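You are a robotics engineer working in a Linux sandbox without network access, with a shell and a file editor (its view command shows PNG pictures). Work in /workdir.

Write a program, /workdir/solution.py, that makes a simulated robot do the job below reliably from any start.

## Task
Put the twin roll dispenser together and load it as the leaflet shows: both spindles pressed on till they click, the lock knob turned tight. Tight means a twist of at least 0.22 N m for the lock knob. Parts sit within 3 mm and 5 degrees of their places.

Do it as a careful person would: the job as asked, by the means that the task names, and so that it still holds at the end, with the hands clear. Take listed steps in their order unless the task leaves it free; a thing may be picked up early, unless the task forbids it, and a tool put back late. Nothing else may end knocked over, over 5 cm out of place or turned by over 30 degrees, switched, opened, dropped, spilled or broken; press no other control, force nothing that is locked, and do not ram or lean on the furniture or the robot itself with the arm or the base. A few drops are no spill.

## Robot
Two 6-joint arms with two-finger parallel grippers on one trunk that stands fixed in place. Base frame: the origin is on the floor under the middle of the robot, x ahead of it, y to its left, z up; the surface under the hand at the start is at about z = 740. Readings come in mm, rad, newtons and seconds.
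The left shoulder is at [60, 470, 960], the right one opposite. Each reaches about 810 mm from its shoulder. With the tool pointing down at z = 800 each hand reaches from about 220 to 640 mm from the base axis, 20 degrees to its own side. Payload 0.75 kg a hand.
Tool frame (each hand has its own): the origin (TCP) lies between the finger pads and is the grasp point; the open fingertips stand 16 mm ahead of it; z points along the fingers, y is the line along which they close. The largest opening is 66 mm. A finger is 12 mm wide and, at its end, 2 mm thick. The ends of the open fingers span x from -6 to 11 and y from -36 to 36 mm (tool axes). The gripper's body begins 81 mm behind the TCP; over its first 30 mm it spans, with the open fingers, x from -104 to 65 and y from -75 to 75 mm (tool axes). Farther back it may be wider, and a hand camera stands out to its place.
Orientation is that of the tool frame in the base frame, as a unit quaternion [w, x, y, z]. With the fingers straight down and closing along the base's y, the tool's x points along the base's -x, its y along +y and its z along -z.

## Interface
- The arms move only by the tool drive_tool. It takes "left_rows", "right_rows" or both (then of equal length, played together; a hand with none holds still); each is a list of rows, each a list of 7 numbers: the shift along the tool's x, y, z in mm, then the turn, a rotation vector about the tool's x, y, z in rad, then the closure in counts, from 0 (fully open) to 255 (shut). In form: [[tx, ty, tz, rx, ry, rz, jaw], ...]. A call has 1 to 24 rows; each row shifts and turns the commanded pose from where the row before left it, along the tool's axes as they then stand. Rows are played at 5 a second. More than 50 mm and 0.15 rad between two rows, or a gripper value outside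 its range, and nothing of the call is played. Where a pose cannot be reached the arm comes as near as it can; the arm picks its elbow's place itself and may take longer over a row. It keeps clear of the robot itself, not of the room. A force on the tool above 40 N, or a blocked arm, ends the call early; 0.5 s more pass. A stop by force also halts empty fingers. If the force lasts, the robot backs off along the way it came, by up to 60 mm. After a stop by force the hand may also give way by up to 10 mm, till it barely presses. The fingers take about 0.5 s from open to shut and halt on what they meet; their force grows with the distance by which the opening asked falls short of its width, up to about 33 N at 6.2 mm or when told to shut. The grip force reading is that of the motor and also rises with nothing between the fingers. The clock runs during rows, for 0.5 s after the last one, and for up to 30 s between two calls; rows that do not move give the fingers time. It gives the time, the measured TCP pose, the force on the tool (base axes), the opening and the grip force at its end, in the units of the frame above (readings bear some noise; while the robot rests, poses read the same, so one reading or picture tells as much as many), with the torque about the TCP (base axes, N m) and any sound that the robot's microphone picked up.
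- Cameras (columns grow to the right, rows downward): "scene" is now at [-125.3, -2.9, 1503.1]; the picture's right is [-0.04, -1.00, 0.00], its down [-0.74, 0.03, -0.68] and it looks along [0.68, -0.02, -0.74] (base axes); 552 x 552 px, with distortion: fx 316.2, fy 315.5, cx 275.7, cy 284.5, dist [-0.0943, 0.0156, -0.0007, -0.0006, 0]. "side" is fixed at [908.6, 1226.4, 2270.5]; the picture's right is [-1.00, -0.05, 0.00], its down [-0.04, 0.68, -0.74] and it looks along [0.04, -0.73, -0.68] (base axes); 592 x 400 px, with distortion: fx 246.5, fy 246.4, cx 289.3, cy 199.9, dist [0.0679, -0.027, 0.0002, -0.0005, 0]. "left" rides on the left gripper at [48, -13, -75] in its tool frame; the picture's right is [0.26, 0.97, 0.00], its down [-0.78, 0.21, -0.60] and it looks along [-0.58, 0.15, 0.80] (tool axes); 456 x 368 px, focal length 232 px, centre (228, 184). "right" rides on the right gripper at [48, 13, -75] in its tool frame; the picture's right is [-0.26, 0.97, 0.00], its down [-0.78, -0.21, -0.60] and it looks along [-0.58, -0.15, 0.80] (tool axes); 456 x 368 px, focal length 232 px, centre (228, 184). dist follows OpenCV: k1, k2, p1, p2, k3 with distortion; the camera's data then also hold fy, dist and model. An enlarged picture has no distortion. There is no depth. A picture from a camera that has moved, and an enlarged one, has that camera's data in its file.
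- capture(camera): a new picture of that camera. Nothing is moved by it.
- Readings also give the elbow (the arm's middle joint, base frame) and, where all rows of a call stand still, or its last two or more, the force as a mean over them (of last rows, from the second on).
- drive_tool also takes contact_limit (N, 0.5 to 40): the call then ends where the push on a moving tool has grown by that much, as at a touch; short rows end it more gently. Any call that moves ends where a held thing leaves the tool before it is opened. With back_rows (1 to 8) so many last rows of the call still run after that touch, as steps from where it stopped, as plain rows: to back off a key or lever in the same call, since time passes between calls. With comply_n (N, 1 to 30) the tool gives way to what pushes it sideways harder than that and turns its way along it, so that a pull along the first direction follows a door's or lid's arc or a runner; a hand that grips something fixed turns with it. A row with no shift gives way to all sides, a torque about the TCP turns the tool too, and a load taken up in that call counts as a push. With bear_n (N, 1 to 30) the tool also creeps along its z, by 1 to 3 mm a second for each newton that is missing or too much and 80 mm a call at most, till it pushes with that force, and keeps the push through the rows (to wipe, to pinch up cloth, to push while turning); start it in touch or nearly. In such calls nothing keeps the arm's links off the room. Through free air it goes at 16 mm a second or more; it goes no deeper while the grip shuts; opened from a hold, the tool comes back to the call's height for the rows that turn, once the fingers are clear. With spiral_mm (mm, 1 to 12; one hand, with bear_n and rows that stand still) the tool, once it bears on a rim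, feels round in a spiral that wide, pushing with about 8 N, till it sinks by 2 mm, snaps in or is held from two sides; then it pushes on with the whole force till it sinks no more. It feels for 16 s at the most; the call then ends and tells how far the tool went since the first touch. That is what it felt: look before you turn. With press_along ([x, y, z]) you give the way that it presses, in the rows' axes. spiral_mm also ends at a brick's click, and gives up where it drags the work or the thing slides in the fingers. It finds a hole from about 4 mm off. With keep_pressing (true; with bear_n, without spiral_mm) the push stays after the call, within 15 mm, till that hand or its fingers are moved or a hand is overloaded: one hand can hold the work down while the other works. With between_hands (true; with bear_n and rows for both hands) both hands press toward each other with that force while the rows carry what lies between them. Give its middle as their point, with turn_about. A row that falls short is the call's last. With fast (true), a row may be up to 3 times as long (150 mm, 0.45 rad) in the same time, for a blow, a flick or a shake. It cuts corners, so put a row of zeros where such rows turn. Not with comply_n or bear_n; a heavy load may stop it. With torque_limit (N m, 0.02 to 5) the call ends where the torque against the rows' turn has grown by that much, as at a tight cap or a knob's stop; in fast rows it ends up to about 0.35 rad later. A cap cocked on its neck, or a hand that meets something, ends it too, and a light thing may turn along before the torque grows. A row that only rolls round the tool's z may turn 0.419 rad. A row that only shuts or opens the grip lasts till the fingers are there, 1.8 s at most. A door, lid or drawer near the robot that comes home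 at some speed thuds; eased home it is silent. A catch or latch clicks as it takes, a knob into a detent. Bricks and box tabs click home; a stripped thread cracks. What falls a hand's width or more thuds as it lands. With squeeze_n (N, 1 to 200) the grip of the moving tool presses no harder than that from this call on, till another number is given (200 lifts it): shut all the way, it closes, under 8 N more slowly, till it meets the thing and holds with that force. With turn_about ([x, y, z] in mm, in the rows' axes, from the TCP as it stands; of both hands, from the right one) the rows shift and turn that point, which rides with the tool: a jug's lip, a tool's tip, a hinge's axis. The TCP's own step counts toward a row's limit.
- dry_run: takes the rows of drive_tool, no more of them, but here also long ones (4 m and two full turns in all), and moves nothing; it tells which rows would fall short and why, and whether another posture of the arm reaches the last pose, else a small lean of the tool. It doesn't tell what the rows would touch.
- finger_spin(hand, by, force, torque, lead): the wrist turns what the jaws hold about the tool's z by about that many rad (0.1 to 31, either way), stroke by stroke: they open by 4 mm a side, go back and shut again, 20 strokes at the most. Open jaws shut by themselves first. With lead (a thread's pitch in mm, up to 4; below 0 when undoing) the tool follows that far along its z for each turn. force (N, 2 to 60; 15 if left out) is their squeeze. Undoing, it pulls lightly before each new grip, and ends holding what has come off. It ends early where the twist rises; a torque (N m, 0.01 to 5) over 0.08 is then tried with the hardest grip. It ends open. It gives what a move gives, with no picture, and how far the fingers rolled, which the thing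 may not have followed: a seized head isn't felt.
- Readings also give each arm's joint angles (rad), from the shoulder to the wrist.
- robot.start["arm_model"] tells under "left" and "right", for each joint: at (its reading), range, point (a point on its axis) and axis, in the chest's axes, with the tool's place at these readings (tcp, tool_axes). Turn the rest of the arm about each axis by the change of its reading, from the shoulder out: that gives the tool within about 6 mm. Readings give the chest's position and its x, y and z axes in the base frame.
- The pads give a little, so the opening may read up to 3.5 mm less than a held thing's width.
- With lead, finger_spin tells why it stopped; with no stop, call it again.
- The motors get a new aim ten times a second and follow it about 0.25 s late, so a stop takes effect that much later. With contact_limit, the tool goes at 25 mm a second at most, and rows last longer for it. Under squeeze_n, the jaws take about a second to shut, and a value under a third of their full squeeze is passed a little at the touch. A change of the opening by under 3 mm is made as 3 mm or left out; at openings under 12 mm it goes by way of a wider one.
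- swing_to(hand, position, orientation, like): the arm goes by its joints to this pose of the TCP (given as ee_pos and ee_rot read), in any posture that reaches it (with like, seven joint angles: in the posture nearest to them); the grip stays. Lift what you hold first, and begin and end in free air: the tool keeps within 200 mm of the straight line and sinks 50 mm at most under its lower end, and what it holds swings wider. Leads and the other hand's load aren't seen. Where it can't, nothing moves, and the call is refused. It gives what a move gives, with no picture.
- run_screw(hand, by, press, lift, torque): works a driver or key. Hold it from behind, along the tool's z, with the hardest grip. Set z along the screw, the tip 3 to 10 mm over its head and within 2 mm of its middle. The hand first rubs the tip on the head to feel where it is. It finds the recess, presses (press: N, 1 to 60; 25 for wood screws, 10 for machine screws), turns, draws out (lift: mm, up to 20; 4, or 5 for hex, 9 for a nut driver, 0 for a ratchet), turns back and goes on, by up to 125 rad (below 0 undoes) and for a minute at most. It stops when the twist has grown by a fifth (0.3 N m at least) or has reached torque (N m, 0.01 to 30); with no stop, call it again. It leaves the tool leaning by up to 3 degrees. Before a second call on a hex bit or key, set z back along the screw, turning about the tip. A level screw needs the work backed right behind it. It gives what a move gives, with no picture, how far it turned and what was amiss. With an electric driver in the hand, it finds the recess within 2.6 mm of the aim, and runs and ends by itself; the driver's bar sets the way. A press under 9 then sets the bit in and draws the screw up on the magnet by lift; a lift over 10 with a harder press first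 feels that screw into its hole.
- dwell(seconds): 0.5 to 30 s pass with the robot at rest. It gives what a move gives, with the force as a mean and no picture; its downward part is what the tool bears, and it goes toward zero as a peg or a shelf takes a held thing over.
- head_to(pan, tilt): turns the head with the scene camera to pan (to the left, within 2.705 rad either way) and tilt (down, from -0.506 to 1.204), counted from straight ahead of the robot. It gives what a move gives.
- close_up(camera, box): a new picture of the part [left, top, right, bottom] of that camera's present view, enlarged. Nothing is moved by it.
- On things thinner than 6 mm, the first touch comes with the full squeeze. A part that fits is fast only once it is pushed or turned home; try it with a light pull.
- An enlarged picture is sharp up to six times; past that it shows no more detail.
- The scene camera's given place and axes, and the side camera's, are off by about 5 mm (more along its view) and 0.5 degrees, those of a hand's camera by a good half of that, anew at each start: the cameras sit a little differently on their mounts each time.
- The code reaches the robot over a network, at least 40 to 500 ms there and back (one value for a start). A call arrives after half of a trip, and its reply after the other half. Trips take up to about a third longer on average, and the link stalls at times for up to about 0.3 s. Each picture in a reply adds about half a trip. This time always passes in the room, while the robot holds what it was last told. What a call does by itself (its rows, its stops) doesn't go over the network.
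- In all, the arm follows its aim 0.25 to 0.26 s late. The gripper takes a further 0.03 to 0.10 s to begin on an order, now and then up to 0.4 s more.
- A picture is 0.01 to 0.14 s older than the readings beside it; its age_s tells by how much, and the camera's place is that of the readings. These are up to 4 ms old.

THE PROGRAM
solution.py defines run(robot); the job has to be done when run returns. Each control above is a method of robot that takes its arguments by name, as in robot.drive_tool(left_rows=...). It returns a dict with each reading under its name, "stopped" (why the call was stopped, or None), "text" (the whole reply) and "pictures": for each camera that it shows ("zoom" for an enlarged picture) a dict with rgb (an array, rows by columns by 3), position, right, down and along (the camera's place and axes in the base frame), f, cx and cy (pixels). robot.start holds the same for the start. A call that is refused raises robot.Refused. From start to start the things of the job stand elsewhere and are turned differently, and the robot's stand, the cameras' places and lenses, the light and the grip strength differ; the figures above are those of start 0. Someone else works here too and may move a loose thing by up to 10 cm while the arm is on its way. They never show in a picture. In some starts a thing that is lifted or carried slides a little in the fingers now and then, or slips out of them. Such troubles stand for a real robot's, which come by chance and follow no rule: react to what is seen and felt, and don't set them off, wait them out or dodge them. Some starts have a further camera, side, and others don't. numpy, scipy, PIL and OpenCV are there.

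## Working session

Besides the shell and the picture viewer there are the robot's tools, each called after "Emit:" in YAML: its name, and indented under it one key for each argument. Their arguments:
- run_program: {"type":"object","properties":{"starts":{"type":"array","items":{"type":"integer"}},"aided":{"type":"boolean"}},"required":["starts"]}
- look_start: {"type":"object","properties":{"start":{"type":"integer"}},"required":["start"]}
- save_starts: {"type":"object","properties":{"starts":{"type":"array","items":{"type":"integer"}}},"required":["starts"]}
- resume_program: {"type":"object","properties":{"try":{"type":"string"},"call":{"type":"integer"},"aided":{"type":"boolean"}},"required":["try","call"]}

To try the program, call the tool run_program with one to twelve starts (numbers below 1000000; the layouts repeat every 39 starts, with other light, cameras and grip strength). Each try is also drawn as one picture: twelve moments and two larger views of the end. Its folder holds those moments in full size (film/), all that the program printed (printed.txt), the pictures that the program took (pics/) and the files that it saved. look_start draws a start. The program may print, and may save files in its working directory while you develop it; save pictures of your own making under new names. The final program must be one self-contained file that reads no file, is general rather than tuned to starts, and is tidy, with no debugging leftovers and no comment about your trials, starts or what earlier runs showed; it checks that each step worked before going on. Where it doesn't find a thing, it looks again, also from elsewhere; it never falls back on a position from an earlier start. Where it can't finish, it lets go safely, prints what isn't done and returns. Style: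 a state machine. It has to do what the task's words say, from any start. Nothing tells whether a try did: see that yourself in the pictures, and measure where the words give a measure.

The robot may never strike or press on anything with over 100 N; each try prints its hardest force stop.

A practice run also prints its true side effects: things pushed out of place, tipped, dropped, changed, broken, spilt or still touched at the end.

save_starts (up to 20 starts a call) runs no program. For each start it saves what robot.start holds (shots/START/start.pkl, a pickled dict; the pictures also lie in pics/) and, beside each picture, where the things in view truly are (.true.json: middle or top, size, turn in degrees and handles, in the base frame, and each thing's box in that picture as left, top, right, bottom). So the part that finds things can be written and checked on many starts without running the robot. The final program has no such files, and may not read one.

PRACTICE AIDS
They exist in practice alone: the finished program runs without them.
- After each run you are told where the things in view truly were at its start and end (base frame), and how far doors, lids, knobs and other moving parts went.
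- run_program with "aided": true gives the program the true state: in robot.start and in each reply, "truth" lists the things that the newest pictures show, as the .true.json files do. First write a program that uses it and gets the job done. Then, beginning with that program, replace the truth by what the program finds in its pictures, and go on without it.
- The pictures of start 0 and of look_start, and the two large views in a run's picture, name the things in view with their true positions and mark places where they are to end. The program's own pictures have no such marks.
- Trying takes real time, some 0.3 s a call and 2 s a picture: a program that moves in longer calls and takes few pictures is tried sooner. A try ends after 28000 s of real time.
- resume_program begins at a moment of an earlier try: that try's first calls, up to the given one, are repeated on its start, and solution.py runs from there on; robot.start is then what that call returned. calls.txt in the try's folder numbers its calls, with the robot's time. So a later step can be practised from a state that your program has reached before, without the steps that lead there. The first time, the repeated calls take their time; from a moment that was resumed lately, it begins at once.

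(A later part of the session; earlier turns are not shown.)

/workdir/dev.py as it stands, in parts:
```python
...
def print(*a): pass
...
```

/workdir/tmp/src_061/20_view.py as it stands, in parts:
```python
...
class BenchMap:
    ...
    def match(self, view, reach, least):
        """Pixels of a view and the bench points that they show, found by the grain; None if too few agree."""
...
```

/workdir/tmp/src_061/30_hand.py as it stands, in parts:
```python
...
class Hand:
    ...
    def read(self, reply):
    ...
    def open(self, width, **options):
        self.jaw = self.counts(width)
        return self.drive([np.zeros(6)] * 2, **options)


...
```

View /workdir/tmp/a.png

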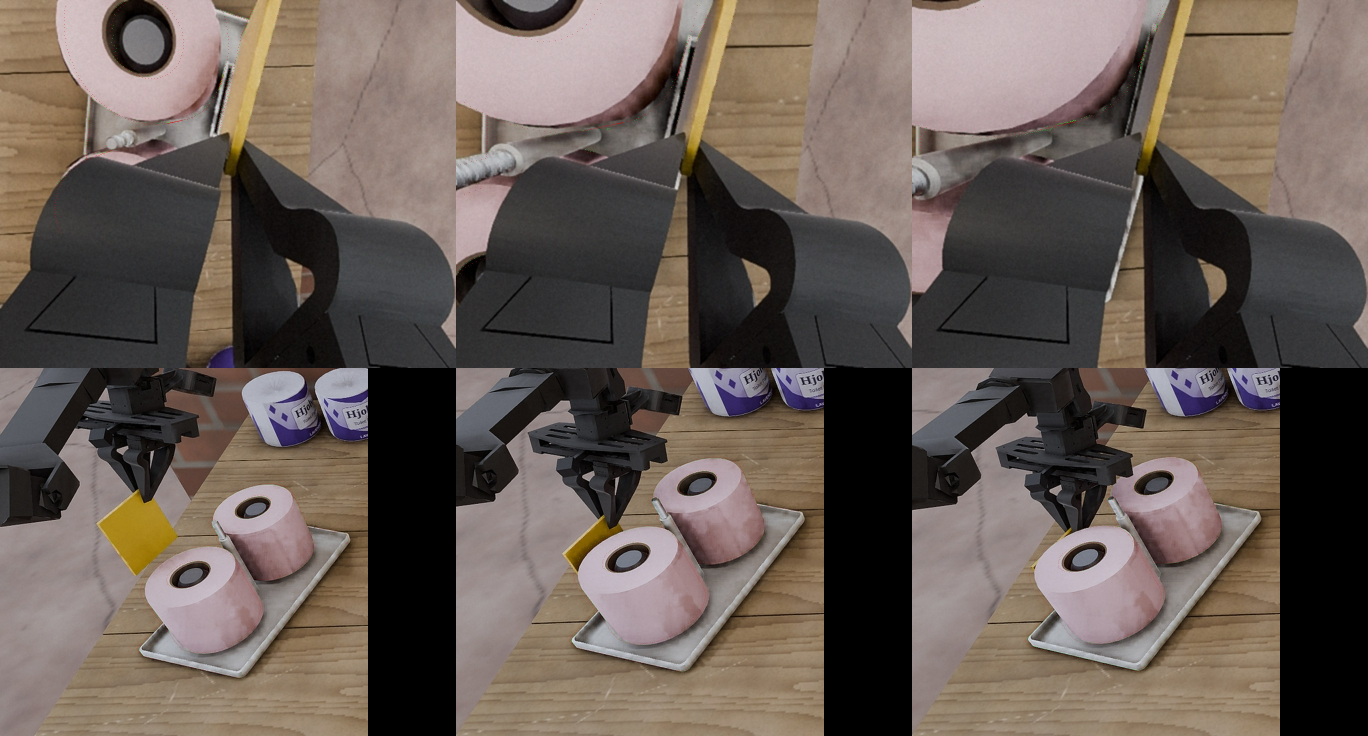

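```bash
cd /workdir && cat > an47.py <<'E'
import glob,re,sys
for d in sorted(glob.glob('runs/06[01]_start*')+glob.glob('runs/05[7-9]_start*')):
    try: L=open(d+'/trace.txt').read().split('\n')
    except: continue
    for i,l in enumerate(L):
        if re.match(r'\d+ \d+s confirm_slot',l):
            sc=[];res='ok';rel=''
            for m in L[i+1:i+16]:
                if m.startswith('   fit shutter'): sc.append(m.split('] ')[1].split(' ')[0])
                if m.startswith('TROUBLE'): res=m[20:45]
                if 'confirm_slot rel' in m: rel=m.split('rel')[1].split('F')[0]; break
            print(d[5:],l.split()[0],L[i-1].split('rel')[-1].split('F')[0],sc[:3],len(sc),rel,res)
E
python3 an47.py
```

```text
057_start41 481  [ 5.6 -2.3 -0.5] [-0.2 -0.6 -0.1]  ['0.95'] 1  [ 0.1 -0.5 -0.3] [-0.1 -0.5  0.6]  ok
057_start42 412  [ 3.  1. -0.] [-0.   0.  -0.2]  ['0.74'] 1  [ 0.   0.5 -0.2] [ 0.  -0.   0.1]  ok
057_start45 496  [-2.9  1.1 -0.3] [0.  0.2 0. ]  ['0.90'] 1  [-0.3  0.8 -0.8] [0.1 0.2 0.6]  ok
057_start48 497  [ 3.  -4.2 -1.4] [-0.3  0.2 -0.4]  ['0.56', '0.65'] 2  [ 9.6 -1.1 -2.3] [-0.6 -2.1 -0.6]  does not stand in its slo
057_start48 532  [ 2.8 -0.3 -0.1] [ 0.2  0.1 -0.1]  ['0.62', '0.61', '0.54'] 10  [ 1.4 -0.1  0.1] [ 0.2  0.5 -0.3]  ok
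057_start50 409  [-2.7 -0.1 -1.2] [-0.1  0.2  0. ]  ['0.85'] 1  [-0.2 -0.5 -1.3] [ 0.  -0.3  0.4]  ok
057_start55 477  [-0.8  2.8  5.5] [ 0.  -0.4 -0.1]  ['0.77'] 1  [-7.   2.1  3.9] [-0.3  3.2 -0.1]  does not stand in its slo
057_start55 510  [-0.1  1.   1.7] [ 0.1 -0.4 -0. ]  ['0.90'] 1  [-2.6  0.8  1.2] [ 0.   0.6 -0. ]  ok
057_start61 555  [ 0.3 -0.1 -0. ] [-0.2  0.  -0.1]  ['0.95'] 1  [-0.4 -0.2 -0.1] [-0.2  0.2 -0. ]  ok
057_start62 434  [-1.1  0.4 -1.1] [-0.  -0.1  0.2]  ['0.93'] 1  [ 1.5  1.1 -1. ] [-0.1 -0.5  0.7]  ok
057_start63 552  [ 0.7 -0.7  0.3] [-0.4  0.5  0.2]  ['0.59', '0.58', '0.55'] 10  [-4.6 -0.5 -0.9] [-0.4  4.2  0.2]  does not stand in its slo
057_start63 586  [-0.4 -0.6 -0. ] [-0.2 -0.  -0. ]  ['0.59', '0.58', '0.61'] 10  [-7.1 -0.2 -1.3] [-0.1  3.9  0.2]  does not stand in its slo
057_start63 621  [0.2 0.8 0.2] [-0.2  0.2  0.4]  ['0.73'] 1  [ 2.4 -0.1  1. ] [-0.2 -1.6  0.3]  ok
057_start72 425  [-1.4  1.2 -0.4] [ 0.1  0.2 -0.3]  ['0.92'] 1  [ 0.   0.6 -0.3] [-0.  0. -0.]  ok
057_start77 418  [-0.2 -0.3 -0.4] [0.  0.2 0.3]  ['0.96'] 1  [-0.4 -0.1 -2. ] [0.2 0.3 0.5]  ok
058_start101 110  [ 4.8  0.7 -0. ] [-0.1 -0.1  0. ]  ['0.98'] 1  [-1.4  0.8  0.1] [-0.   0.2 -1.1]  ok
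058_start101 153  [ 7.4 -0.1 -0.8] [-0.2 -0.3 -0.3]  ['0.97'] 1  [-0.6  0.7 -0.1] [-0.1  1.3 -1.1]  ok
058_start101 196  [ 3.7  0.2 -0. ] [-0.1 -0.1 -0.1]  ['0.99'] 1  [-2.5  1.3  1.1] [ 0.   2.1 -0.2]  ok
058_start101 248  [ 1.9 -0.6  2.7] [0.1 0.6 0.2]  ['0.94'] 1  [-12.5   0.6   8.2] [ 0.1  9.2 -0.4]  does not stand in its slo
058_start101 276  [ 2.3 -0.4 -0.1] [ 0.2 -0.  -0.2]  ['0.87'] 1  [ 0.  -0.5 -0. ] [ 0.1 -0.2 -0.6]  ok
058_start101 322  [ 4.3  0.1 -1.7] [ 0.2 -0.3 -0.2]  ['0.96'] 1  [-0.4  0.2 -0.4] [ 0.3  2.8 -0.4]  ok
058_start101 373  [ 3.7 -0.3  0. ] [-0.1  0.2 -0.1]  ['0.97'] 1  [-0.8  0.3 -0.1] [ 0.1 -0.1 -1.1]  ok
058_start101 417  [4.4 0.2 0.8] [ 0.  -0.2 -0.2]  ['0.97'] 1  [-1.5  1.   1.8] [ 0.3  1.9 -0.7]  ok
058_start102 80  [-3.6 -0.1 -0.8] [-0.1  0.5  0.2]  ['0.85'] 1  [-0.3 -0.9 -0.9] [-0.   0.4  0.2]  ok
058_start102 135  [-6.8 -5.9  9.7] [-0.7  0.1  0.3]  ['0.71'] 1  [-11.4  -6.6  11.2] [-0.7  3.4 -0.2]  does not stand in its slo
058_start102 164  [-4.   0.2  0.4] [0.2 0.  0.1]  ['0.89'] 1  [ 1.   0.4 -0.2] [ 0.6 -0.8  1.1]  ok
058_start102 212  [ 5.3 -2.1 -1.1] [-0.2 -0.2  0. ]  ['0.86'] 1  [ 0.3  1.4 -0.1] [-0.1  0.9  0. ]  ok
058_start102 263  [2.3 2.1 0.3] [0.3 0.1 0.1]  ['0.84'] 1  [ 0.8  3.4 -1.7] [ 0.4 -0.1  0.3]  ok
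058_start102 313  [ 4.8 -2.9 -0.6] [-0.  -0.2  0.2]  ['0.90'] 1  [ 1.   0.2 -0.6] [-0.3 -1.1  0.2]  ok
058_start102 364  [2.5 8.1 0.9] [ 0.7  0.3 -0. ]  ['0.87'] 1  [-3.6  2.1  5.4] [ 0.7 11.6  0.6]  does not stand in its slo
058_start102 385  [ 3.8  2.7 -1.6] [ 0.2 -0.   0.3]  ['0.82'] 1  [ 0.5  2.2 -1.4] [ 0.2 -0.1  0.4]  ok
058_start102 440  [5.4 9.8 8.9] [ 1.3  0.4 -0.2]  ['0.71'] 1  [ 5.3  7.4 12.4] [-0.3  0.5  0. ]  does not stand in its slo
058_start102 464  [ 3.5 -0.9 -1.3] [-0.   0.1  0. ]  ['0.84'] 1  [-0.2  0.4 -1.4] [-0.2  0.2  0.1]  ok
058_start103 87  [-6.2  0.   1.3] [-0.4  0.4  0.1]  ['0.87'] 1  [-0.  -0.6  0.1] [-0.4 -0.5 -0.4]  ok
058_start103 147  [2.4 0.3 4.1] [-0.2  0.1 -0.2]  ['0.90'] 1  [7.4 0.8 2.8] [-0.2 -3.5 -0.4]  ok
058_start103 208  [6.6 1.  1.2] [ 0.2 -0.6  0.3]  ['0.91'] 1  [ 1.5 -0.3 -0.9] [ 0.2 -0.1 -0.3]  ok
058_start103 256  [6.8 0.  2.8] [ 0.4 -0.6  0.3]  ['0.89'] 1  [ 1.5 -0.3 -1. ] [ 0.4  0.7 -0.3]  ok
058_start103 302  [6.6 2.7 1.7] [ 0.2 -0.7  0.3]  ['0.89'] 1  [ 0.5  0.2 -0.5] [ 0.1  0.1 -0.4]  ok
058_start103 359  [-0.7  0.6 -1.8] [-0.2  0.2 -0.2]  ['0.87'] 1  [ 1.   3.8 -1.6] [-0.2 -0.5  0.2]  ok
058_start104 92  [ 3.8 -0.9 -0.1] [0.  0.1 0. ]  ['0.78'] 1  [-1.5 -0.4  1.3] [ 0.   1.  -0.3]  ok
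058_start104 135  [ 0.5 -1.5  1. ] [-0.3  0.1 -0.1]  ['0.90'] 1  [ 1.3 -0.7  0.6] [-0.1 -0.6 -0.3]  ok
058_start104 179  [ 3.8 -2.6  3.5] [-0.2  0.3 -0. ]  ['0.77'] 1  [ 4.8 -1.4  2.6] [ 0.5 -3.3 -0.4]  ok
058_start104 222  [ 4.9 -0.4  3.5] [-0.4  0.5 -0.2]  ['0.88'] 1  [ 2.6 -0.8  2.8] [-0.3 -1.1 -0.8]  ok
058_start104 263  [ 2.2 -0.4  2.1] [-0.4 -0.  -0. ]  ['0.94'] 1  [ 0.5 -0.5  1.2] [-0.2 -2.4 -0.8]  ok
058_start104 318  [-7.4 -3.4  2.5] [-0.4  0.7 -0.2]  ['0.84'] 1  [-1.5  0.3  2.8] [-0.5 -0.4  0.2]  ok
058_start104 372  [ 1.8  1.6 -1.7] [ 0.1  0.1 -0.1]  ['0.97'] 1  [-0.4  1.2 -0.5] [0.1 1.4 0.1]  ok
058_start105 87  [6.  0.4 0.1] [ 0.1 -0.3 -0.1]  ['0.94'] 1  [ 0.7 -0.   0. ] [0.1 0.2 0.6]  ok
058_start105 146  [ 3.3 -1.3 -0.2] [-0.2 -0.3 -0.1]  ['0.91'] 1  [ 0.6 -0.8  0.3] [-0.3  0.6  0.1]  ok
058_start106 139  [-4.9  0.2  0.9] [-0.1  0.3 -0. ]  ['0.95'] 1  [ 2.5 -0.9  1.1] [-0.3 -0.1 -1. ]  ok
058_start106 186  [ 5.4 -1.  -1.3] [-0.2 -0.2  0.1]  ['0.91'] 1  [-0.5  0.  -1. ] [ 0.2  0.2 -0. ]  ok
058_start106 234  [6.5 0.  1.7] [ 0.1 -0.7  0.1]  ['0.91'] 1  [ 0.8 -0.3 -0.3] [-0.1 -0.2 -0.1]  ok
058_start106 280  [ 6.8 -0.1  1.1] [-0.1 -0.8  0.1]  ['0.91'] 1  [ 1.4 -0.7 -1.8] [-0.   0.2 -0. ]  ok
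058_start106 325  [ 7.6  1.2 -0.1] [ 0.3 -0.7 -0.2]  ['0.92'] 1  [ 0.  -0.2 -2. ] [ 0.4  0.5 -0. ]  ok
058_start106 371  [ 4.3 -0.5 -2.4] [ 0.  -0.2  0. ]  ['0.91'] 1  [-0.1 -0.6 -0.7] [ 0.3  0.6 -0.2]  ok
058_start106 420  [ 4.6  0.9 -1.5] [-0.1 -0.4 -0.5]  ['0.92'] 1  [-0.3 -0.4 -0.9] [ 0.2 -0.2 -0.1]  ok
058_start107 114  [-3.9  1.1  1.9] [ 0.2 -0.1 -0.2]  ['0.84'] 1  [-2.1  0.5  1.9] [-0.   1.   0.1]  ok
058_start107 165  [-3.   1.9  4.5] [ 0.2 -0.5 -0.2]  ['0.70'] 1  [-5.3  1.3  3.7] [ 0.2  0.6 -0.5]  ok
058_start107 222  [-3.9  1.4  2.9] [ 0.5 -0.4 -0.1]  ['0.72'] 1  [-5.6  1.5  2.7] [0.3 0.9 0. ]  ok
058_start107 267  [ 6.6 -1.2 -0.3] [-0.  -0.4 -0.2]  ['0.82'] 1  [-1.4 -0.5 -1.4] [ 0.  -0.5 -1. ]  ok
058_start107 323  [0.1 6.3 9.7] [ 0.7 -0.6 -0.2]  ['0.59', '0.83'] 2  [ 0.2  4.7 12.2] [-0.2 -1.5 -0. ]  does not stand in its slo
058_start107 349  [-4.  -0.9 -0.2] [ 0.2  0.  -0.1]  ['0.90'] 1  [-1.5 -0.7 -0.1] [ 0.2 -0.1  0.1]  ok
058_start107 428  [ 4.5  0.2 -1.2] [-0.3 -0.1 -0.1]  ['0.87'] 1  [ 2.  -0.3 -0.7] [-0.2 -0.3  0.1]  ok
058_start107 471  [-2.6 -1.  -0.2] [0.1 0.2 0.3]  ['0.81'] 1  [ 0.4  0.4 -2.4] [ 0.1  0.1 -0.3]  ok
058_start41 87  [-3.  3. -0.] [0.  0.1 0.1]  ['0.96'] 1  [ 0.7  0.4 -0.4] [ 0.1 -0.  -0.1]  ok
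058_start41 140  [-3.8  2.4  1.8] [-0.1 -0.3 -0.1]  ['0.94'] 1  [ 1.2 -0.9 -0.2] [ 0.3 -0.7 -0. ]  ok
058_start41 187  [-5.  -0.9 -0. ] [-0.2 -0.   0.2]  ['0.94'] 1  [ 1.1 -0.7 -0.5] [ 0.  -0.7 -0.5]  ok
058_start41 239  [-5.6  2.3 -0.2] [-0.1  0.3  0.2]  ['0.95'] 1  [0.1 0.2 0.8] [-0.1  1.  -0.6]  ok
058_start41 286  [-3.9 -2.7  3.1] [-0.  -0.2  0. ]  ['0.95'] 1  [ 0.8 -0.5 -0.5] [ 0.3 -0.4 -0.5]  ok
058_start41 338  [-1.6 -1.5  4.3] [-0.5 -0.3  0. ]  ['0.96'] 1  [ 0.9 -0.8 -0. ] [ 0.1 -1.1 -0.1]  ok
058_start41 395  [-1.   0.2  0.3] [-0.4 -0.1 -0. ]  ['0.95'] 1  [ 0.9 -1.  -0.2] [-0.3 -0.4 -0.1]  ok
058_start41 443  [-1.4  0.7  0.2] [ 0.  -0.1 -0.1]  ['0.93'] 1  [ 0.8 -0.5  0.2] [ 0.5 -2.   0.2]  ok
058_start48 109  [ 0.8  1.2 -0.1] [ 0.2 -0.  -0.3]  ['0.94'] 1  [-0.6 -0.1 -0.7] [ 0.2  0.3 -0.2]  ok
058_start48 157  [ 4.7  0.2 -1.6] [-0.  -0.  -0.4]  ['0.93'] 1  [-0.2  0.1 -0.3] [0.3 0.6 0. ]  ok
058_start48 205  [ 3.   1.1 -2.1] [-0.1 -0.1 -0.3]  ['0.91'] 1  [-1.7  0.4  0.2] [ 0.1  1.8 -0. ]  ok
058_start48 255  [6.9 1.3 1. ] [ 0.  -0.6 -0.1]  ['0.92'] 1  [ 0.6 -0.2  0.4] [-0.1  0.7  0. ]  ok
058_start55 106  [-4.2 -0.5 -0.2] [0.3 0.1 0. ]  ['0.85'] 1  [1.6 1.  0.5] [-0.1 -0.9 -0.2]  ok
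058_start55 154  [ 1.9  0.2 -0.1] [ 0.1 -0.4 -0.2]  ['0.88'] 1  [-0.6  0.4 -0.3] [0.  1.  0.2]  ok
058_start55 196  [ 4.3  0.9 -1.7] [-0.1 -0.1 -0.2]  ['0.90'] 1  [-0.8 -0.6 -0.4] [-0.3  0.1  0.7]  ok
058_start55 247  [ 2.6 -2.7  0.6] [ 0.2 -0.1  0.2]  ['0.86'] 1  [ 0.2  0.8 -1. ] [-0.4  0.1  0.4]  ok
058_start55 297  [-0.4 -2.1 -2.9] [-0.3  0.  -0. ]  ['0.90'] 1  [-1.6 -0.5  0. ] [-0.4  0.1  0.1]  ok
058_start55 343  [2.4 1.9 0.3] [ 0.5 -0.  -0.3]  ['0.90'] 1  [ 0.4  1.1 -0.4] [ 0.1 -0.4  0.2]  ok
058_start55 388  [ 2.1  0.2 -1.9] [-0.1 -0.  -0. ]  ['0.89'] 1  [-1.3 -0.3 -0.3] [-0.4  1.3  0.5]  ok
058_start63 98  [ 2.7 -1.3  0.2] [-0.1  0.   0. ]  ['0.86'] 1  [-0.6 -1.  -0.4] [-0.   0.7  0.5]  ok
058_start63 144  [ 3.1 -5.  -0.3] [ 0.  -0.4 -0.1]  ['0.94'] 1  [-1.  -1.2 -1.1] [ 0.1 -1.2  1. ]  ok
058_start63 197  [ 6.  -0.8  1.3] [-0.3 -0.  -0.3]  ['0.85'] 1  [-0.1 -1.   0.4] [0.  2.5 0.2]  ok
058_start63 244  [ 1.8  0.9 -1.6] [ 0.3 -0.2  0.1]  ['0.85'] 1  [-0.5 -0.6 -0.5] [-0.   0.8  0.6]  ok
058_start63 300  [ 5.3 -0.1  2.2] [-0.3 -0.4  0. ]  ['0.86'] 1  [-0.1 -0.6 -0.9] [-0.5  0.4  0.8]  ok
058_start63 350  [ 6.  -1.9  0.8] [-0.4 -0.4  0.1]  ['0.86'] 1  [-0.6 -0.1 -0.1] [-0.8  0.7  0.8]  ok
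058_start63 401  [ 3.9 -1.5 11.1] [-0.4 -1.1 -0.4]  ['0.94'] 1  [ 1.4 -1.9 11.7] [ 0.7 -1.8  1.3]  does not stand in its slo
058_start63 428  [ 2.5  2.9 -0.5] [-0.1 -0.   0.2]  ['0.88'] 1  [ 0.2  1.6 -0.7] [-0.2 -0.  -0.2]  ok
059_start125 476  [-3.7  2.4 -0.2] [-0.1 -0.1 -0.3]  ['0.75'] 1  [ 1.9  1.6 -0.1] [ 0.1 -1.5  0.3]  does not stand in its slo
059_start125 512  [-2.1 -6.4 -0.1] [-0.4 -0.1  0.1]  ['0.97'] 1  [-1.1 -6.4  0.2] [-0.2 -1.   0.2]  does not stand in its slo
059_start125 550  [-5.8  4.   0.2] [ 0.1 -0.  -0.1]  ['0.75'] 1  [1.2 1.9 0.4] [ 0.1 -0.9  0.7]  does not stand in its slo
059_start125 589  [-4.8 -7.  -0.3] [-0.2  0.1  0.1]  ['0.93'] 1  [-3.6 -7.1  0.1] [-0.2 -0.9  0.1]  does not stand in its slo
059_start125 679  [-2.7  1.6  0.4] [-0.  -0.1 -0.2]  ['0.74'] 1  [1.5 1.5 0.2] [ 0.  -1.   0.3]  does not stand in its slo
059_start125 714  [-0.4  1.1  0.7] [-0.3 -0.3  0.2]  ['0.75'] 1  [1.7 1.8 0.5] [-0.2 -1.1  0.3]  does not stand in its slo
059_start125 745  [-0.9  1.8 -0.1] [ 0.1  0.3 -0.1]  ['0.84'] 1  [2.6 1.8 0.7] [ 0.1 -1.7  0.1]  does not stand in its slo
059_start125 781  [-4.   2.5 -0.3] [ 0.   0.2 -0.1]  ['0.78'] 1  [ 2.8  2.  -0.1] [ 0.3 -1.7  0.2]  does not stand in its slo
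059_start125 832  [-1.8 -6.6  0.1] [ 0.  -0.4  0.1]  ['0.92'] 1  [-1.2 -7.2 -0.4] [ 0. -1.  0.]  does not stand in its slo
059_start125 870  [-3.6  4.4  0.3] [-0.2 -0.3 -0.3]  ['0.69'] 1  [-0.3  2.1  0. ] [-0.2  0.6  0.6]  does not stand in its slo
059_start125 909  [-4.2  3.4  0.2] [ 0.1  0.  -0.2]  ['0.78'] 1  [ 1.6 -0.5 -0.4] [ 0.2 -1.2  0.4]  does not stand in its slo
059_start125 937  [-2.9  3.3 -0.2] [-0.1  0.1 -0.3]  ['0.75'] 1  [ 2.  -0.7  0.1] [-0.1 -0.7  0.3]  does not stand in its slo
059_start125 965  [-1.2  1.7  0.1] [-0.1 -0.2 -0.1]  ['0.75'] 1  [ 1.8 -0.7 -0.6] [-0.1 -1.1 -0.2]  does not stand in its slo
059_start125 1003  [-5.8  0.6 -0.2] [-0.1 -0.  -0.3]  ['0.75'] 1  [ 2.5 -0.7 -0.1] [-0.  -1.3  0.7]  does not stand in its slo
059_start129 462  [2.2 3.9 0.5] [ 0.2 -0.3 -0. ]  ['0.55', '0.49', '0.26'] 10  [-2.9  1.1  0.8] [0.2 0.3 0.8]  does not stand in its slo
059_start129 504  [0.8 3.3 0.7] [ 0.5 -0.4 -0.1]  ['0.70'] 1  [-2.8  0.1  0.9] [ 0.4 -0.2  0.8]  does not stand in its slo
059_start129 539  [ 4.  -8.5  1.6] [ 0.3 -0.5 -0.1]  ['0.71'] 1  [ 4.1 -7.9  0.8] [-0.1 -0.3 -0.6]  does not stand in its slo
059_start129 572  [0.7 0.4 2.6] [ 0.6 -0.5 -0.2]  ['0.88'] 1  [-3.1  0.3  3.7] [-0.1  1.6  0.2]  does not stand in its slo
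059_start129 608  [ 2.5 -2.7  0.1] [ 0.3 -0.3 -0.7]  ['0.81'] 1  [ 0.1 -0.2  1.7] [-0.2  2.8 -0.8]  does not stand in its slo
059_start129 643  [2.  2.3 1.3] [ 0.3 -0.1 -0.1]  ['0.63', '0.65'] 2  [ 4.3  0.3 -0.1] [ 0.1 -3.6  0.6]  does not stand in its slo
059_start129 677  [0.6 2.6 2.1] [ 0.5 -0.2  0.1]  ['0.78'] 1  [-3.1  0.2  2.3] [0.4 0.3 0.7]  does not stand in its slo
059_start129 709  [0.7 0.4 0.1] [ 0.1 -0.2  0. ]  ['0.80'] 1  [-1.2  0.1  0.1] [ 0.1 -0.3  0.3]  does not stand in its slo
059_start129 759  [ 7.8 -4.   1.7] [ 0.7 -0.4 -0.7]  ['0.63', '0.67'] 2  [-2.9 -1.4  6.2] [ 0.3  8.9 -1.4]  does not stand in its slo
059_start129 821  [-11.8 -25.4  -0.1] [-0.6  0.6  0.2]  [] 0  [-11.8 -25.4  -0.1] [-0.6  0.6  0.2]  te is no longer where it 
059_start129 860  [ 2.   2.4 -0. ] [ 0.1 -0.5 -0.1]  ['0.87'] 1  [-6.3  0.6  0.1] [0.1 2.1 0.4]  does not stand in its slo
059_start129 896  [-2.2 -5.3  0.1] [ 0.5 -0.1 -0.6]  ['0.80'] 1  [-7.2  0.1  6.1] [-0.4  8.5 -0.8]  does not stand in its slo
059_start129 929  [1.2 0.1 1.6] [ 0.2 -0.4  0.2]  ['0.82'] 1  [-2.9  0.2  2.4] [0.1 1.3 0.4]  does not stand in its slo
059_start129 975  [-3.3 -2.9  2.6] [ 0.1 -0.2  0.2]  ['0.88'] 1  [-7.1  1.4  1.5] [-1.3  2.8 -0.3]  does not stand in its slo
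059_start129 1010  [-2.5  0.9  0.7] [ 0.  -0.1  0. ]  ['0.86'] 1  [-6.6  1.4 -0.2] [-0.5  2.2 -0.4]  does not stand in its slo
059_start129 1047  [-1.2  0.7  0.5] [ 0.1 -0.2  0.1]  ['0.89'] 1  [-7.   1.4  0.6] [ 0.1  2.1 -0.1]  does not stand in its slo
059_start129 1077  [-0.8 -0.2  0.9] [-0.2 -0.2 -0. ]  ['0.92'] 1  [-4.9  1.7  1.6] [-0.1  2.3 -0.5]  does not stand in its slo
059_start129 1119  [1.  2.2 2.6] [ 0.3 -0.2 -0. ]  ['0.89'] 1  [-5.1  1.9  2.3] [-0.   2.5 -0.2]  does not stand in its slo
059_start129 1152  [2.  2.9 1.9] [ 0.3 -0.4 -0.2]  ['0.90'] 1  [-5.3  1.9  2.1] [ 0.2  2.4 -0.1]  does not stand in its slo
059_start129 1183  [0.9 2.  2.5] [ 0.  -0.5 -0. ]  ['0.87'] 1  [-4.2  1.4  2.7] [0.  1.8 0.1]  does not stand in its slo
059_start129 1210  [3.1 3.2 1.4] [ 0.4 -0.2 -0.2]  ['0.89'] 1  [-3.2  1.   1.6] [0.4 1.4 0.2]  does not stand in its slo
059_start129 1241  [1.2 1.5 1.2] [ 0.1 -0.2 -0.3]  ['0.94'] 1  [-3.2  1.1  1.4] [ 0.1  1.3 -0. ]  does not stand in its slo
059_start129 1273  [1.8 1.8 1.5] [ 0.4 -0.2 -0.3]  ['0.90'] 1  [-8.3  1.5  2. ] [0.3 2.7 0. ]  does not stand in its slo
059_start129 1303  [1.4 2.1 0. ] [ 0.  -0.1 -0.1]  ['0.90'] 1  [-8.8  1.8  0.6] [-0.1  3.6 -0.1]  does not stand in its slo
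059_start129 1330  [ 0.  -0.5 -0.1] [-0.2  0.1  0. ]  ['0.92'] 1  [-3.7 -0.1 -1.1] [-0.1  0.4 -0.2]  does not stand in its slo
059_start129 1362  [ 1.2 -1.4 -0.8] [-0.1  0.1  0.2]  ['0.95'] 1  [ 0.4  0.1 -1.7] [-0.1  0.8 -0.2]  does not stand in its slo
059_start129 1389  [ 2.  -0.4 -0.7] [-0.1 -0.2  0.2]  ['0.91'] 1  [-4.   0.2 -1.2] [-0.2  1.1  0. ]  does not stand in its slo
059_start129 1431  [-0.7 -2.  -1. ] [ 0.1  0.1 -0.1]  ['0.96'] 1  [-2.   0.3 -1.4] [-0.   1.3 -0.6]  does not stand in its slo
059_start129 1471  [ 0.8 -4.8 -2.2] [ 0.3  0.  -0.4]  ['0.83'] 1  [-8.  -0.9  4.9] [ 0.2 10.3 -1.1]  does not stand in its slo
059_start129 1509  [ 2.3  1.1 -0.3] [ 0.3 -0.1 -0.5]  ['0.94'] 1  [-0.9  0.6 -1.6] [ 0.3  1.  -0.3]  does not stand in its slo
059_start134 461  [-3.9  1.2 -0.3] [-0.2 -0.2  0.2]  ['0.96'] 1  [-13.5  -0.3   9. ] [-0.6 12.5 -0.4]  does not stand in its slo
059_start137 520  [4.9 1.3 0.3] [ 0.6 -0.4 -0.5]  ['0.81'] 1  [-0.7 -0.1  0.5] [ 0.8 -0.1  0.2]  does not stand in its slo
059_start137 550  [2.8 2.3 0.6] [ 0.3 -0.  -0.3]  ['0.84'] 1  [-0.3  0.1 -0.1] [ 0.1 -0.2  0.5]  does not stand in its slo
059_start137 584  [ 6.1  4.4 14.6] [ 0.4 -0.7 -0.1]  ['0.73'] 1  [ 4.7  4.3 15.3] [ 0.3 -0.2 -0.1]  does not stand in its slo
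059_start137 624  [4.  3.1 1.2] [ 0.4 -0.3  0.2]  ['0.84'] 1  [0.4 0.  0.9] [ 0.5 -0.4  0.5]  does not stand in its slo
059_start143 428  [ 2.   0.4 -0. ] [ 0.  -0.1 -0.2]  ['0.94'] 1  [-0.5  0.  -0.5] [-0.   0.1  0.2]  does not stand in its slo
059_start143 453  [ 2.1  0.4 -0.3] [-0.3 -0.2 -0.1]  ['0.95'] 1  [-0.4 -0.1 -0.3] [-0.4 -0.1  0.2]  does not stand in its slo
059_start143 484  [ 3.1  0.3 -0. ] [ 0.1 -0.3 -0.2]  ['0.93'] 1  [-0.2 -0.5 -0.8] [ 0.  -0.1  0.5]  does not stand in its slo
059_start143 510  [ 4.5 -1.5 -0.2] [-0.1 -0.3 -0.3]  ['0.93'] 1  [-0.5 -0.3 -0.3] [ 0.2 -0.2  0.4]  does not stand in its slo
059_start145 472  [-3.1 -1.2 -0. ] [ 0.4  0.4 -0. ]  ['0.90'] 1  [-0.1 -2.1 -0.2] [ 0.1 -0.2  0.3]  does not stand in its slo
059_start145 592  [ 1.1 -3.7  8.4] [0.7 0.  0.4]  ['0.90'] 1  [ 9.6 -3.  10.9] [ 0.7 -6.4  0.5]  does not stand in its slo
059_start145 661  [3.8 5.8 0.3] [0.5 0.2 0.3]  ['0.78'] 1  [ 4.5  5.7 -0.2] [ 0.2 -0.1  0.3]  does not stand in its slo
059_start148 468  [ 8.   8.7 -0.7] [-0.   0.1  0. ]  ['0.91'] 1  [ 7.7  8.6 -0.5] [-0.2  0.2  0. ]  does not stand in its slo
059_start148 525  [ 4.  -0.7 -0.4] [ 0.2 -0.  -0.4]  ['0.72'] 1  [-1.   0.2 -1. ] [-0.1  1.3 -0.7]  does not stand in its slo
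059_start148 553  [ 1.   2.1 -0.3] [ 0.  -0.1  0.1]  ['0.66'] 1  [-0.2  0.3 -0.4] [-0.2  0.7 -0.5]  does not stand in its slo
059_start148 586  [ 2.3  0.3 -0.4] [ 0.2 -0.  -0.2]  ['0.79'] 1  [-1.3 -0.3 -0.1] [0.1 0.8 0.2]  does not stand in its slo
059_start148 654  [ 2.2  1.2 -0.9] [-0.2 -0.2 -0.2]  ['0.74'] 1  [-0.3  0.1 -1.8] [-0.5  0.7 -0.2]  does not stand in its slo
060_start125 448  [ 0.4  1.1 -0.2] [ 0.   0.2 -0.3]  ['0.88'] 1  [-3.1 -1.3  0.2] [-0.1  2.   0.1]  ok
060_start129 431  [-2.3  0.8 -0.6] [-0.3 -0.1 -0.3]  ['0.96'] 1  [ 0.6  0.6 -0.6] [-0.3 -0.2  0.2]  ok
060_start137 635  [ 4.3  3.4 -0.2] [ 0.4 -0.2  0. ]  ['0.94'] 1  [-0.2  0.2 -1.3] [-0.2  0.5  0.7]  ok
060_start138 434  [-6.4  2.4 -0.1] [ 0.3  0.3 -0.2]  ['0.96'] 1  [ 0.4  0.9 -0.4] [-0.  -0.3  0.7]  ok
060_start142 478  [-4.6  0.5  0.4] [ 0.1  0.2 -0.1]  ['0.93'] 1  [ 0.4  0.7 -0.2] [ 0.2 -0.   0.6]  ok
060_start143 432  [ 4.4 -0.2 -0.3] [-0.1  0.  -0.1]  ['0.93'] 1  [ 0.6 -0.6 -0.9] [-0.1  0.1  0.5]  ok
060_start144 450  [ 3.1 -0.   0.1] [-0.1 -0.3  0.3]  ['0.95'] 1  [-0.6  0.3  0.4] [-0.2  0.2  0.5]  ok
060_start146 445  [-6.   2.3  1.2] [0.4 0.6 0.3]  ['0.94'] 1  [ 0.4  0.8 -0.6] [0.4 1.2 0.8]  ok
060_start147 426  [ 4.4 -1.6 -0.1] [-0.1 -0.3 -0.1]  ['0.92'] 1  [ 0.2 -0.9 -0.9] [-0.1 -0.1  0.5]  ok
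060_start148 459  [-2.9  2.5 12.3] [0.8 0.7 0.1]  ['0.84'] 1  [-7.   2.6 13.1] [0.3 1.3 1.1]  does not stand in its slo
060_start148 491  [ 0.8  0.5 -0.9] [-0.1  0.1  0.1]  ['0.71'] 1  [-1.9 -1.7 -1.3] [-0.1  0.8  0.3]  ok
061_start159 443  [ 2.2 -2.  -0.7] [-0.1 -0.4 -0. ]  ['None', '0.44', 'None'] 8  [-13.4  -2.6  -2.1] [-0.1  9.5  0.3]  does not stand in its slo
061_start159 496  [ 3.3 -1.4 -0.4] [ 0.2 -0.  -0.1]  ['None', 'None', '0.54'] 8  [19.2 -2.6 -2.6] [  0.  -13.3  -0.1]  does not stand in its slo
061_start159 558  [ 3.4  5.7 -2.7] [-0.1  0.1  0.1]  ['0.71'] 1  [2.9 8.8 0.9] [0.2 0.5 0.2]  does not stand in its slo
061_start159 600  [3.1 9.4 5.4] [ 0.6 -0.3 -0.1]  ['0.65', '0.66'] 2  [ 4.6 12.5  5.1] [ 0.5  0.2 -0. ]  does not stand in its slo
061_start159 652  [ 3.6 -1.9 -2.3] [ 0.1 -0.2 -0.1]  ['None', 'None', 'None'] 10  [23.2 -2.  -3.9] [  0.1 -14.3  -0.5]  does not stand in its slo
061_start159 696  [ 2.2 -3.2 -2.3] [-0.3 -0.1  0. ]  ['None', 'None', 'None'] 10  [20.4 -2.5 -4.1] [ -0.3 -13.5  -0.5]  does not stand in its slo
061_start159 757  [ 3.5 -3.9 -2. ] [0.  0.1 0. ]  ['None', 'None', 'None'] 8  [-14.8  -3.9  -1. ] [ 0.1 12.4  0.4]  does not stand in its slo
061_start159 815  [ 2.9 -0.8 -1.8] [-0.2 -0.1  0. ]  ['None', '0.45', 'None'] 10  [ 0.7 -2.1 -1.8] [-0.2 -0.1  0.5]  does not show in the hand
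061_start159 867  [ 5.4  4.7 -1.6] [-0.1 -0.3 -0.1]  ['0.74'] 1  [4.7 8.6 2.1] [ 0.5 -0.8 -0.3]  does not stand in its slo
061_start159 913  [-0.1 -3.  -3.3] [-0.2  0.1 -0.3]  ['None', 'None', '0.68'] 3  [-13.   -3.3   1. ] [-0.2  8.2  0.2]  does not stand in its slo
061_start159 957  [ 2.9 -0.8 -1.8] [-0.  -0.1 -0.1]  ['None', 'None', 'None'] 10  [-15.8  -4.2  -0.8] [ 0.1 12.3  0.3]  does not stand in its slo
061_start159 999  [ 0.2 -2.5 -3.4] [-0.1  0.   0.1]  ['None', 'None', 'None'] 10  [-14.4  -2.2  -4.1] [-0.1 10.3  0.3]  does not stand in its slo
061_start160 398  [ 2.1 -1.   0.1] [-0.1 -0.1 -0.2]  ['0.91'] 1  [-0.6 -0.8 -0.3] [0.1 0.5 0.1]  ok
061_start167 404  [-2.8 -0.3 -0.2] [0.1 0.1 0.2]  ['0.81'] 1  [-0.4  0.2 -1.1] [ 0.2 -0.1  0.4]  ok
061_start169 465  [-2.6  4.  -0.1] [0.3 0.2 0. ]  ['0.91'] 1  [0.5 1.  0.3] [ 0.  -0.6  0.5]  ok
061_start175 472  [ 1.3 -0.6 -1.3] [ 0.1 -0.2 -0.1]  ['0.82'] 1  [-0.1 -0.5 -1.1] [0.5 0.1 0.3]  ok
061_start178 495  [ 5.5 -2.1 -0.1] [-0.2 -0.4 -0.2]  ['0.93'] 1  [ 0.  -0.9 -0.5] [ 0.1 -0.2  0.5]  ok
061_start179 621  [0.9 0.  0.1] [-0.1  0.4  0.1]  ['0.95'] 1  [-0.8 -0.7 -0.6] [-0.1  0.9  0.8]  ok
061_start184 510  [-5.6  0.7 -0.1] [-0.2  0.7 -0. ]  ['0.97'] 1  [-0.2  0.8 -0.4] [-0.   0.7  0.5]  ok
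061_start188 474  [ 2.6 -0.  -0.1] [ 0.2 -0.   0.4]  ['0.92'] 1  [-0.6 -0.  -0.1] [-0.1  0.2  0.6]  ok
061_start189 411  [ 0.2 -0.6  0.1] [-0.  -0.1 -0.1]  ['0.77'] 1  [ 0.1 -0.1  0.1] [-0.  0.  0.]  ok
061_start193 426  [-3.1  0.3 -0.7] [0.2 0.2 0.1]  ['0.71'] 1  [ 2.  -0.3  0.2] [ 0.2 -0.7  0.6]  ok
```

```bash
cd /workdir && cat dev.py | sed -n 1,60p | cut -c1-200; sed -n 91,106p runs/061_start159/calls.log | cut -c1-420
```

```text
# ---- dev only
import pickle as _pk, time as _tm, os as _os, sys as _sys, traceback as _tb, io as _io
np.set_printoptions(precision=2,suppress=True,linewidth=200)
_T=[]; sys_print=print
def print(*a): pass
def tr(*a):
    s=' '.join(('%.2f'%x if isinstance(x,(float,np.floating)) else str(x)) for x in a); _T.append(s); open('trace.txt','a').write(s+'\n')
class Logged:
    def __init__(s,robot):
        s.r=robot; s.start=robot.start; s.Refused=robot.Refused; s.n=0; s.t=robot.start.get('time',0); s.last=robot.start; s.truth=None
    def __getattr__(s,k):
        f=getattr(s.r,k)
        def g(**a):
            r=f(**a); s.n+=1; s.t=r.get('time',s.t); s.truth=r.get('truth',s.truth)
            if 'time' in r:
                s.last=r; h=a.get('hand') or ('left' if 'left_rows' in a else 'right')
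                ex=[l for l in r['text'].split('\n') if not l.startswith(('time','left','right','chest','head','stops so far')) or 'turned' in l or 'rolled' in l]
                open('calls.log','a').write('%d %.1f %s %s %s p%s F%s w%s g%s %s %s\n'%(s.n,s.t,k,h,{x:y for x,y in a.items() if x not in('left_rows','right_rows','position','orientation','like','hand
                if ex or r['stopped']: tr('   !',s.n,r['stopped'] or '',' | '.join(ex)[:300])
            return r
        return g
def _consts():
    d={k:v for k,v in globals().items() if isinstance(v,(type,Shape,Solid)) and getattr(v,'__module__',__name__)==__name__}
    return d
def _save(job,R,state):
    ids={id(v):k for k,v in _consts().items()}; ids[id(R)]='robot'
    class P(_pk.Pickler):
        def persistent_id(s,o): return ids.get(id(o))
    import zlib
    b=_io.BytesIO(); P(b).dump((job,R.n,state)); open('snap_%d_%s.pkl'%(R.n,state),'wb').write(zlib.compress(b.getvalue(),1))
def _load(path,R):
    import zlib
    class U(_pk.Unpickler):
        def persistent_load(s,k): return R if k=='robot' else globals()[k]
    return U(_io.BytesIO(zlib.decompress(open(path,'rb').read()))).load()
exec(open('/workdir/viz.py').read())
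_state=['']
_look=Job.look
def _l(s,*a,**k):
    v=_look(s,*a,**k); R=s.rig.robot
    for x in v:
        cv2.imwrite('v_%d_%s.jpg'%(R.n,x.camera),overlay(x,s.bench.things,[],2)[...,::-1],[1,88])
        _pk.dump(dict(camera=x.camera,png=cv2.imencode('.png',x.rgb)[1],pose=x.pose,f=x.f,centre=x.centre,tones=dict(s.wood_tones),truth=R.truth,state=_state[0],
            hands={k:(h.q,h.width,h.pose) for k,h in s.rig.hands.items()},things=[(t.shape.name,t.pose,getattr(t.carrier,'side',t.carrier is not None),t is (s.move and s.move.thing)) for t in s.bench.
    return v
Job.look=_l
_judge=judge; _quiet=[0]
def judge(thing,views,hiding,*a,**k):
    b=thing.pose; m=thing.middle; r=_judge(thing,views,hiding,*a,**k)
    if 'reaches' not in k and (views[0].size[0]<1000 or length(thing.middle-m)>2 or (r or 0)<.6):
        tr('   fit',thing.shape.name,[v.camera[0] for v in views],r if r is None else round(r,2),thing.middle-m,as_step(thing.pose@inverse(b))[3:]/DEG)
    return r
_bm=Bench.map_the_rest
def _m(s,view):
    _bm(s,view); hiding=[]
    H=s.relief(3).heights-TABLE
    cv2.imwrite('map.jpg',np.vstack([cv2.resize(overlay(view,s.things,hiding,1),None,fx=.6,fy=.6,interpolation=cv2.INTER_AREA)[::-1,::-1,::-1],cv2.resize(np.uint8(np.dstack([s.top*100,s.bare*100,np.cl
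Bench.map_the_rest=_m
def st(job,tag):
    m=job.move; h=m.hand; r=inverse(job.goal())@m.thing.pose; L=job.rig.robot.last
143 329.0 drive_tool left {} p[311.2, 93.0, 759.7] F[-3.5, 6.3, 1.4] w61.7 g0.0  
144 330.9 drive_tool left {'squeeze_n': 200.0} p[311.4, 93.7, 759.7] F[-3.5, 6.7, 1.3] w34.6 g33.6  
145 336.9 drive_tool left {} p[504.6, 221.8, 928.1] F[3.5, -1.9, -2.7] w34.6 g33.4  
146 342.6 drive_tool left {} p[475.9, 544.9, 914.4] F[-2.2, -0.7, -0.1] w34.6 g32.7  
147 343.7 drive_tool left {} p[475.8, 544.9, 914.3] F[-1.2, -0.3, 1.7] w34.6 g33.4  
150 348.1 drive_tool left {} p[477.6, 545.8, 914.2] F[9.1, 5.0, -2.6] w34.6 g33.5  
151 350.4 drive_tool left {} p[478.8, 546.2, 836.8] F[-0.7, 0.8, 2.9] w34.6 g32.9  
154 354.4 drive_tool left {} p[477.3, 544.8, 836.0] F[-0.7, -0.5, 0.9] w34.6 g32.8  
155 356.1 drive_tool left {} p[480.0, 546.3, 836.9] F[-6.4, -3.5, 0.3] w34.6 g33.0  
156 357.8 drive_tool left {} p[478.8, 546.7, 839.1] F[7.7, 4.7, -4.1] w34.6 g32.8  
157 359.5 drive_tool left {} p[478.5, 546.5, 838.6] F[7.0, 3.6, -4.2] w34.6 g32.3  
158 361.7 drive_tool left {} p[477.7, 545.9, 829.5] F[-1.4, 0.6, 1.6] w34.6 g33.1  
159 363.6 drive_tool left {} p[478.7, 546.1, 823.3] F[-5.8, -1.7, 2.5] w34.6 g33.5  
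160 365.4 drive_tool left {} p[478.2, 546.3, 815.7] F[-3.5, -3.8, 6.6] w34.6 g32.9  
161 367.1 drive_tool left {} p[478.7, 546.7, 815.2] F[-3.2, -2.2, 14.7] w34.6 g33.3  
162 368.8 drive_tool left {} p[478.9, 546.4, 814.2] F[-5.1, -0.9, 19.7] w34.6 g33.3  ['heard: snap']
```

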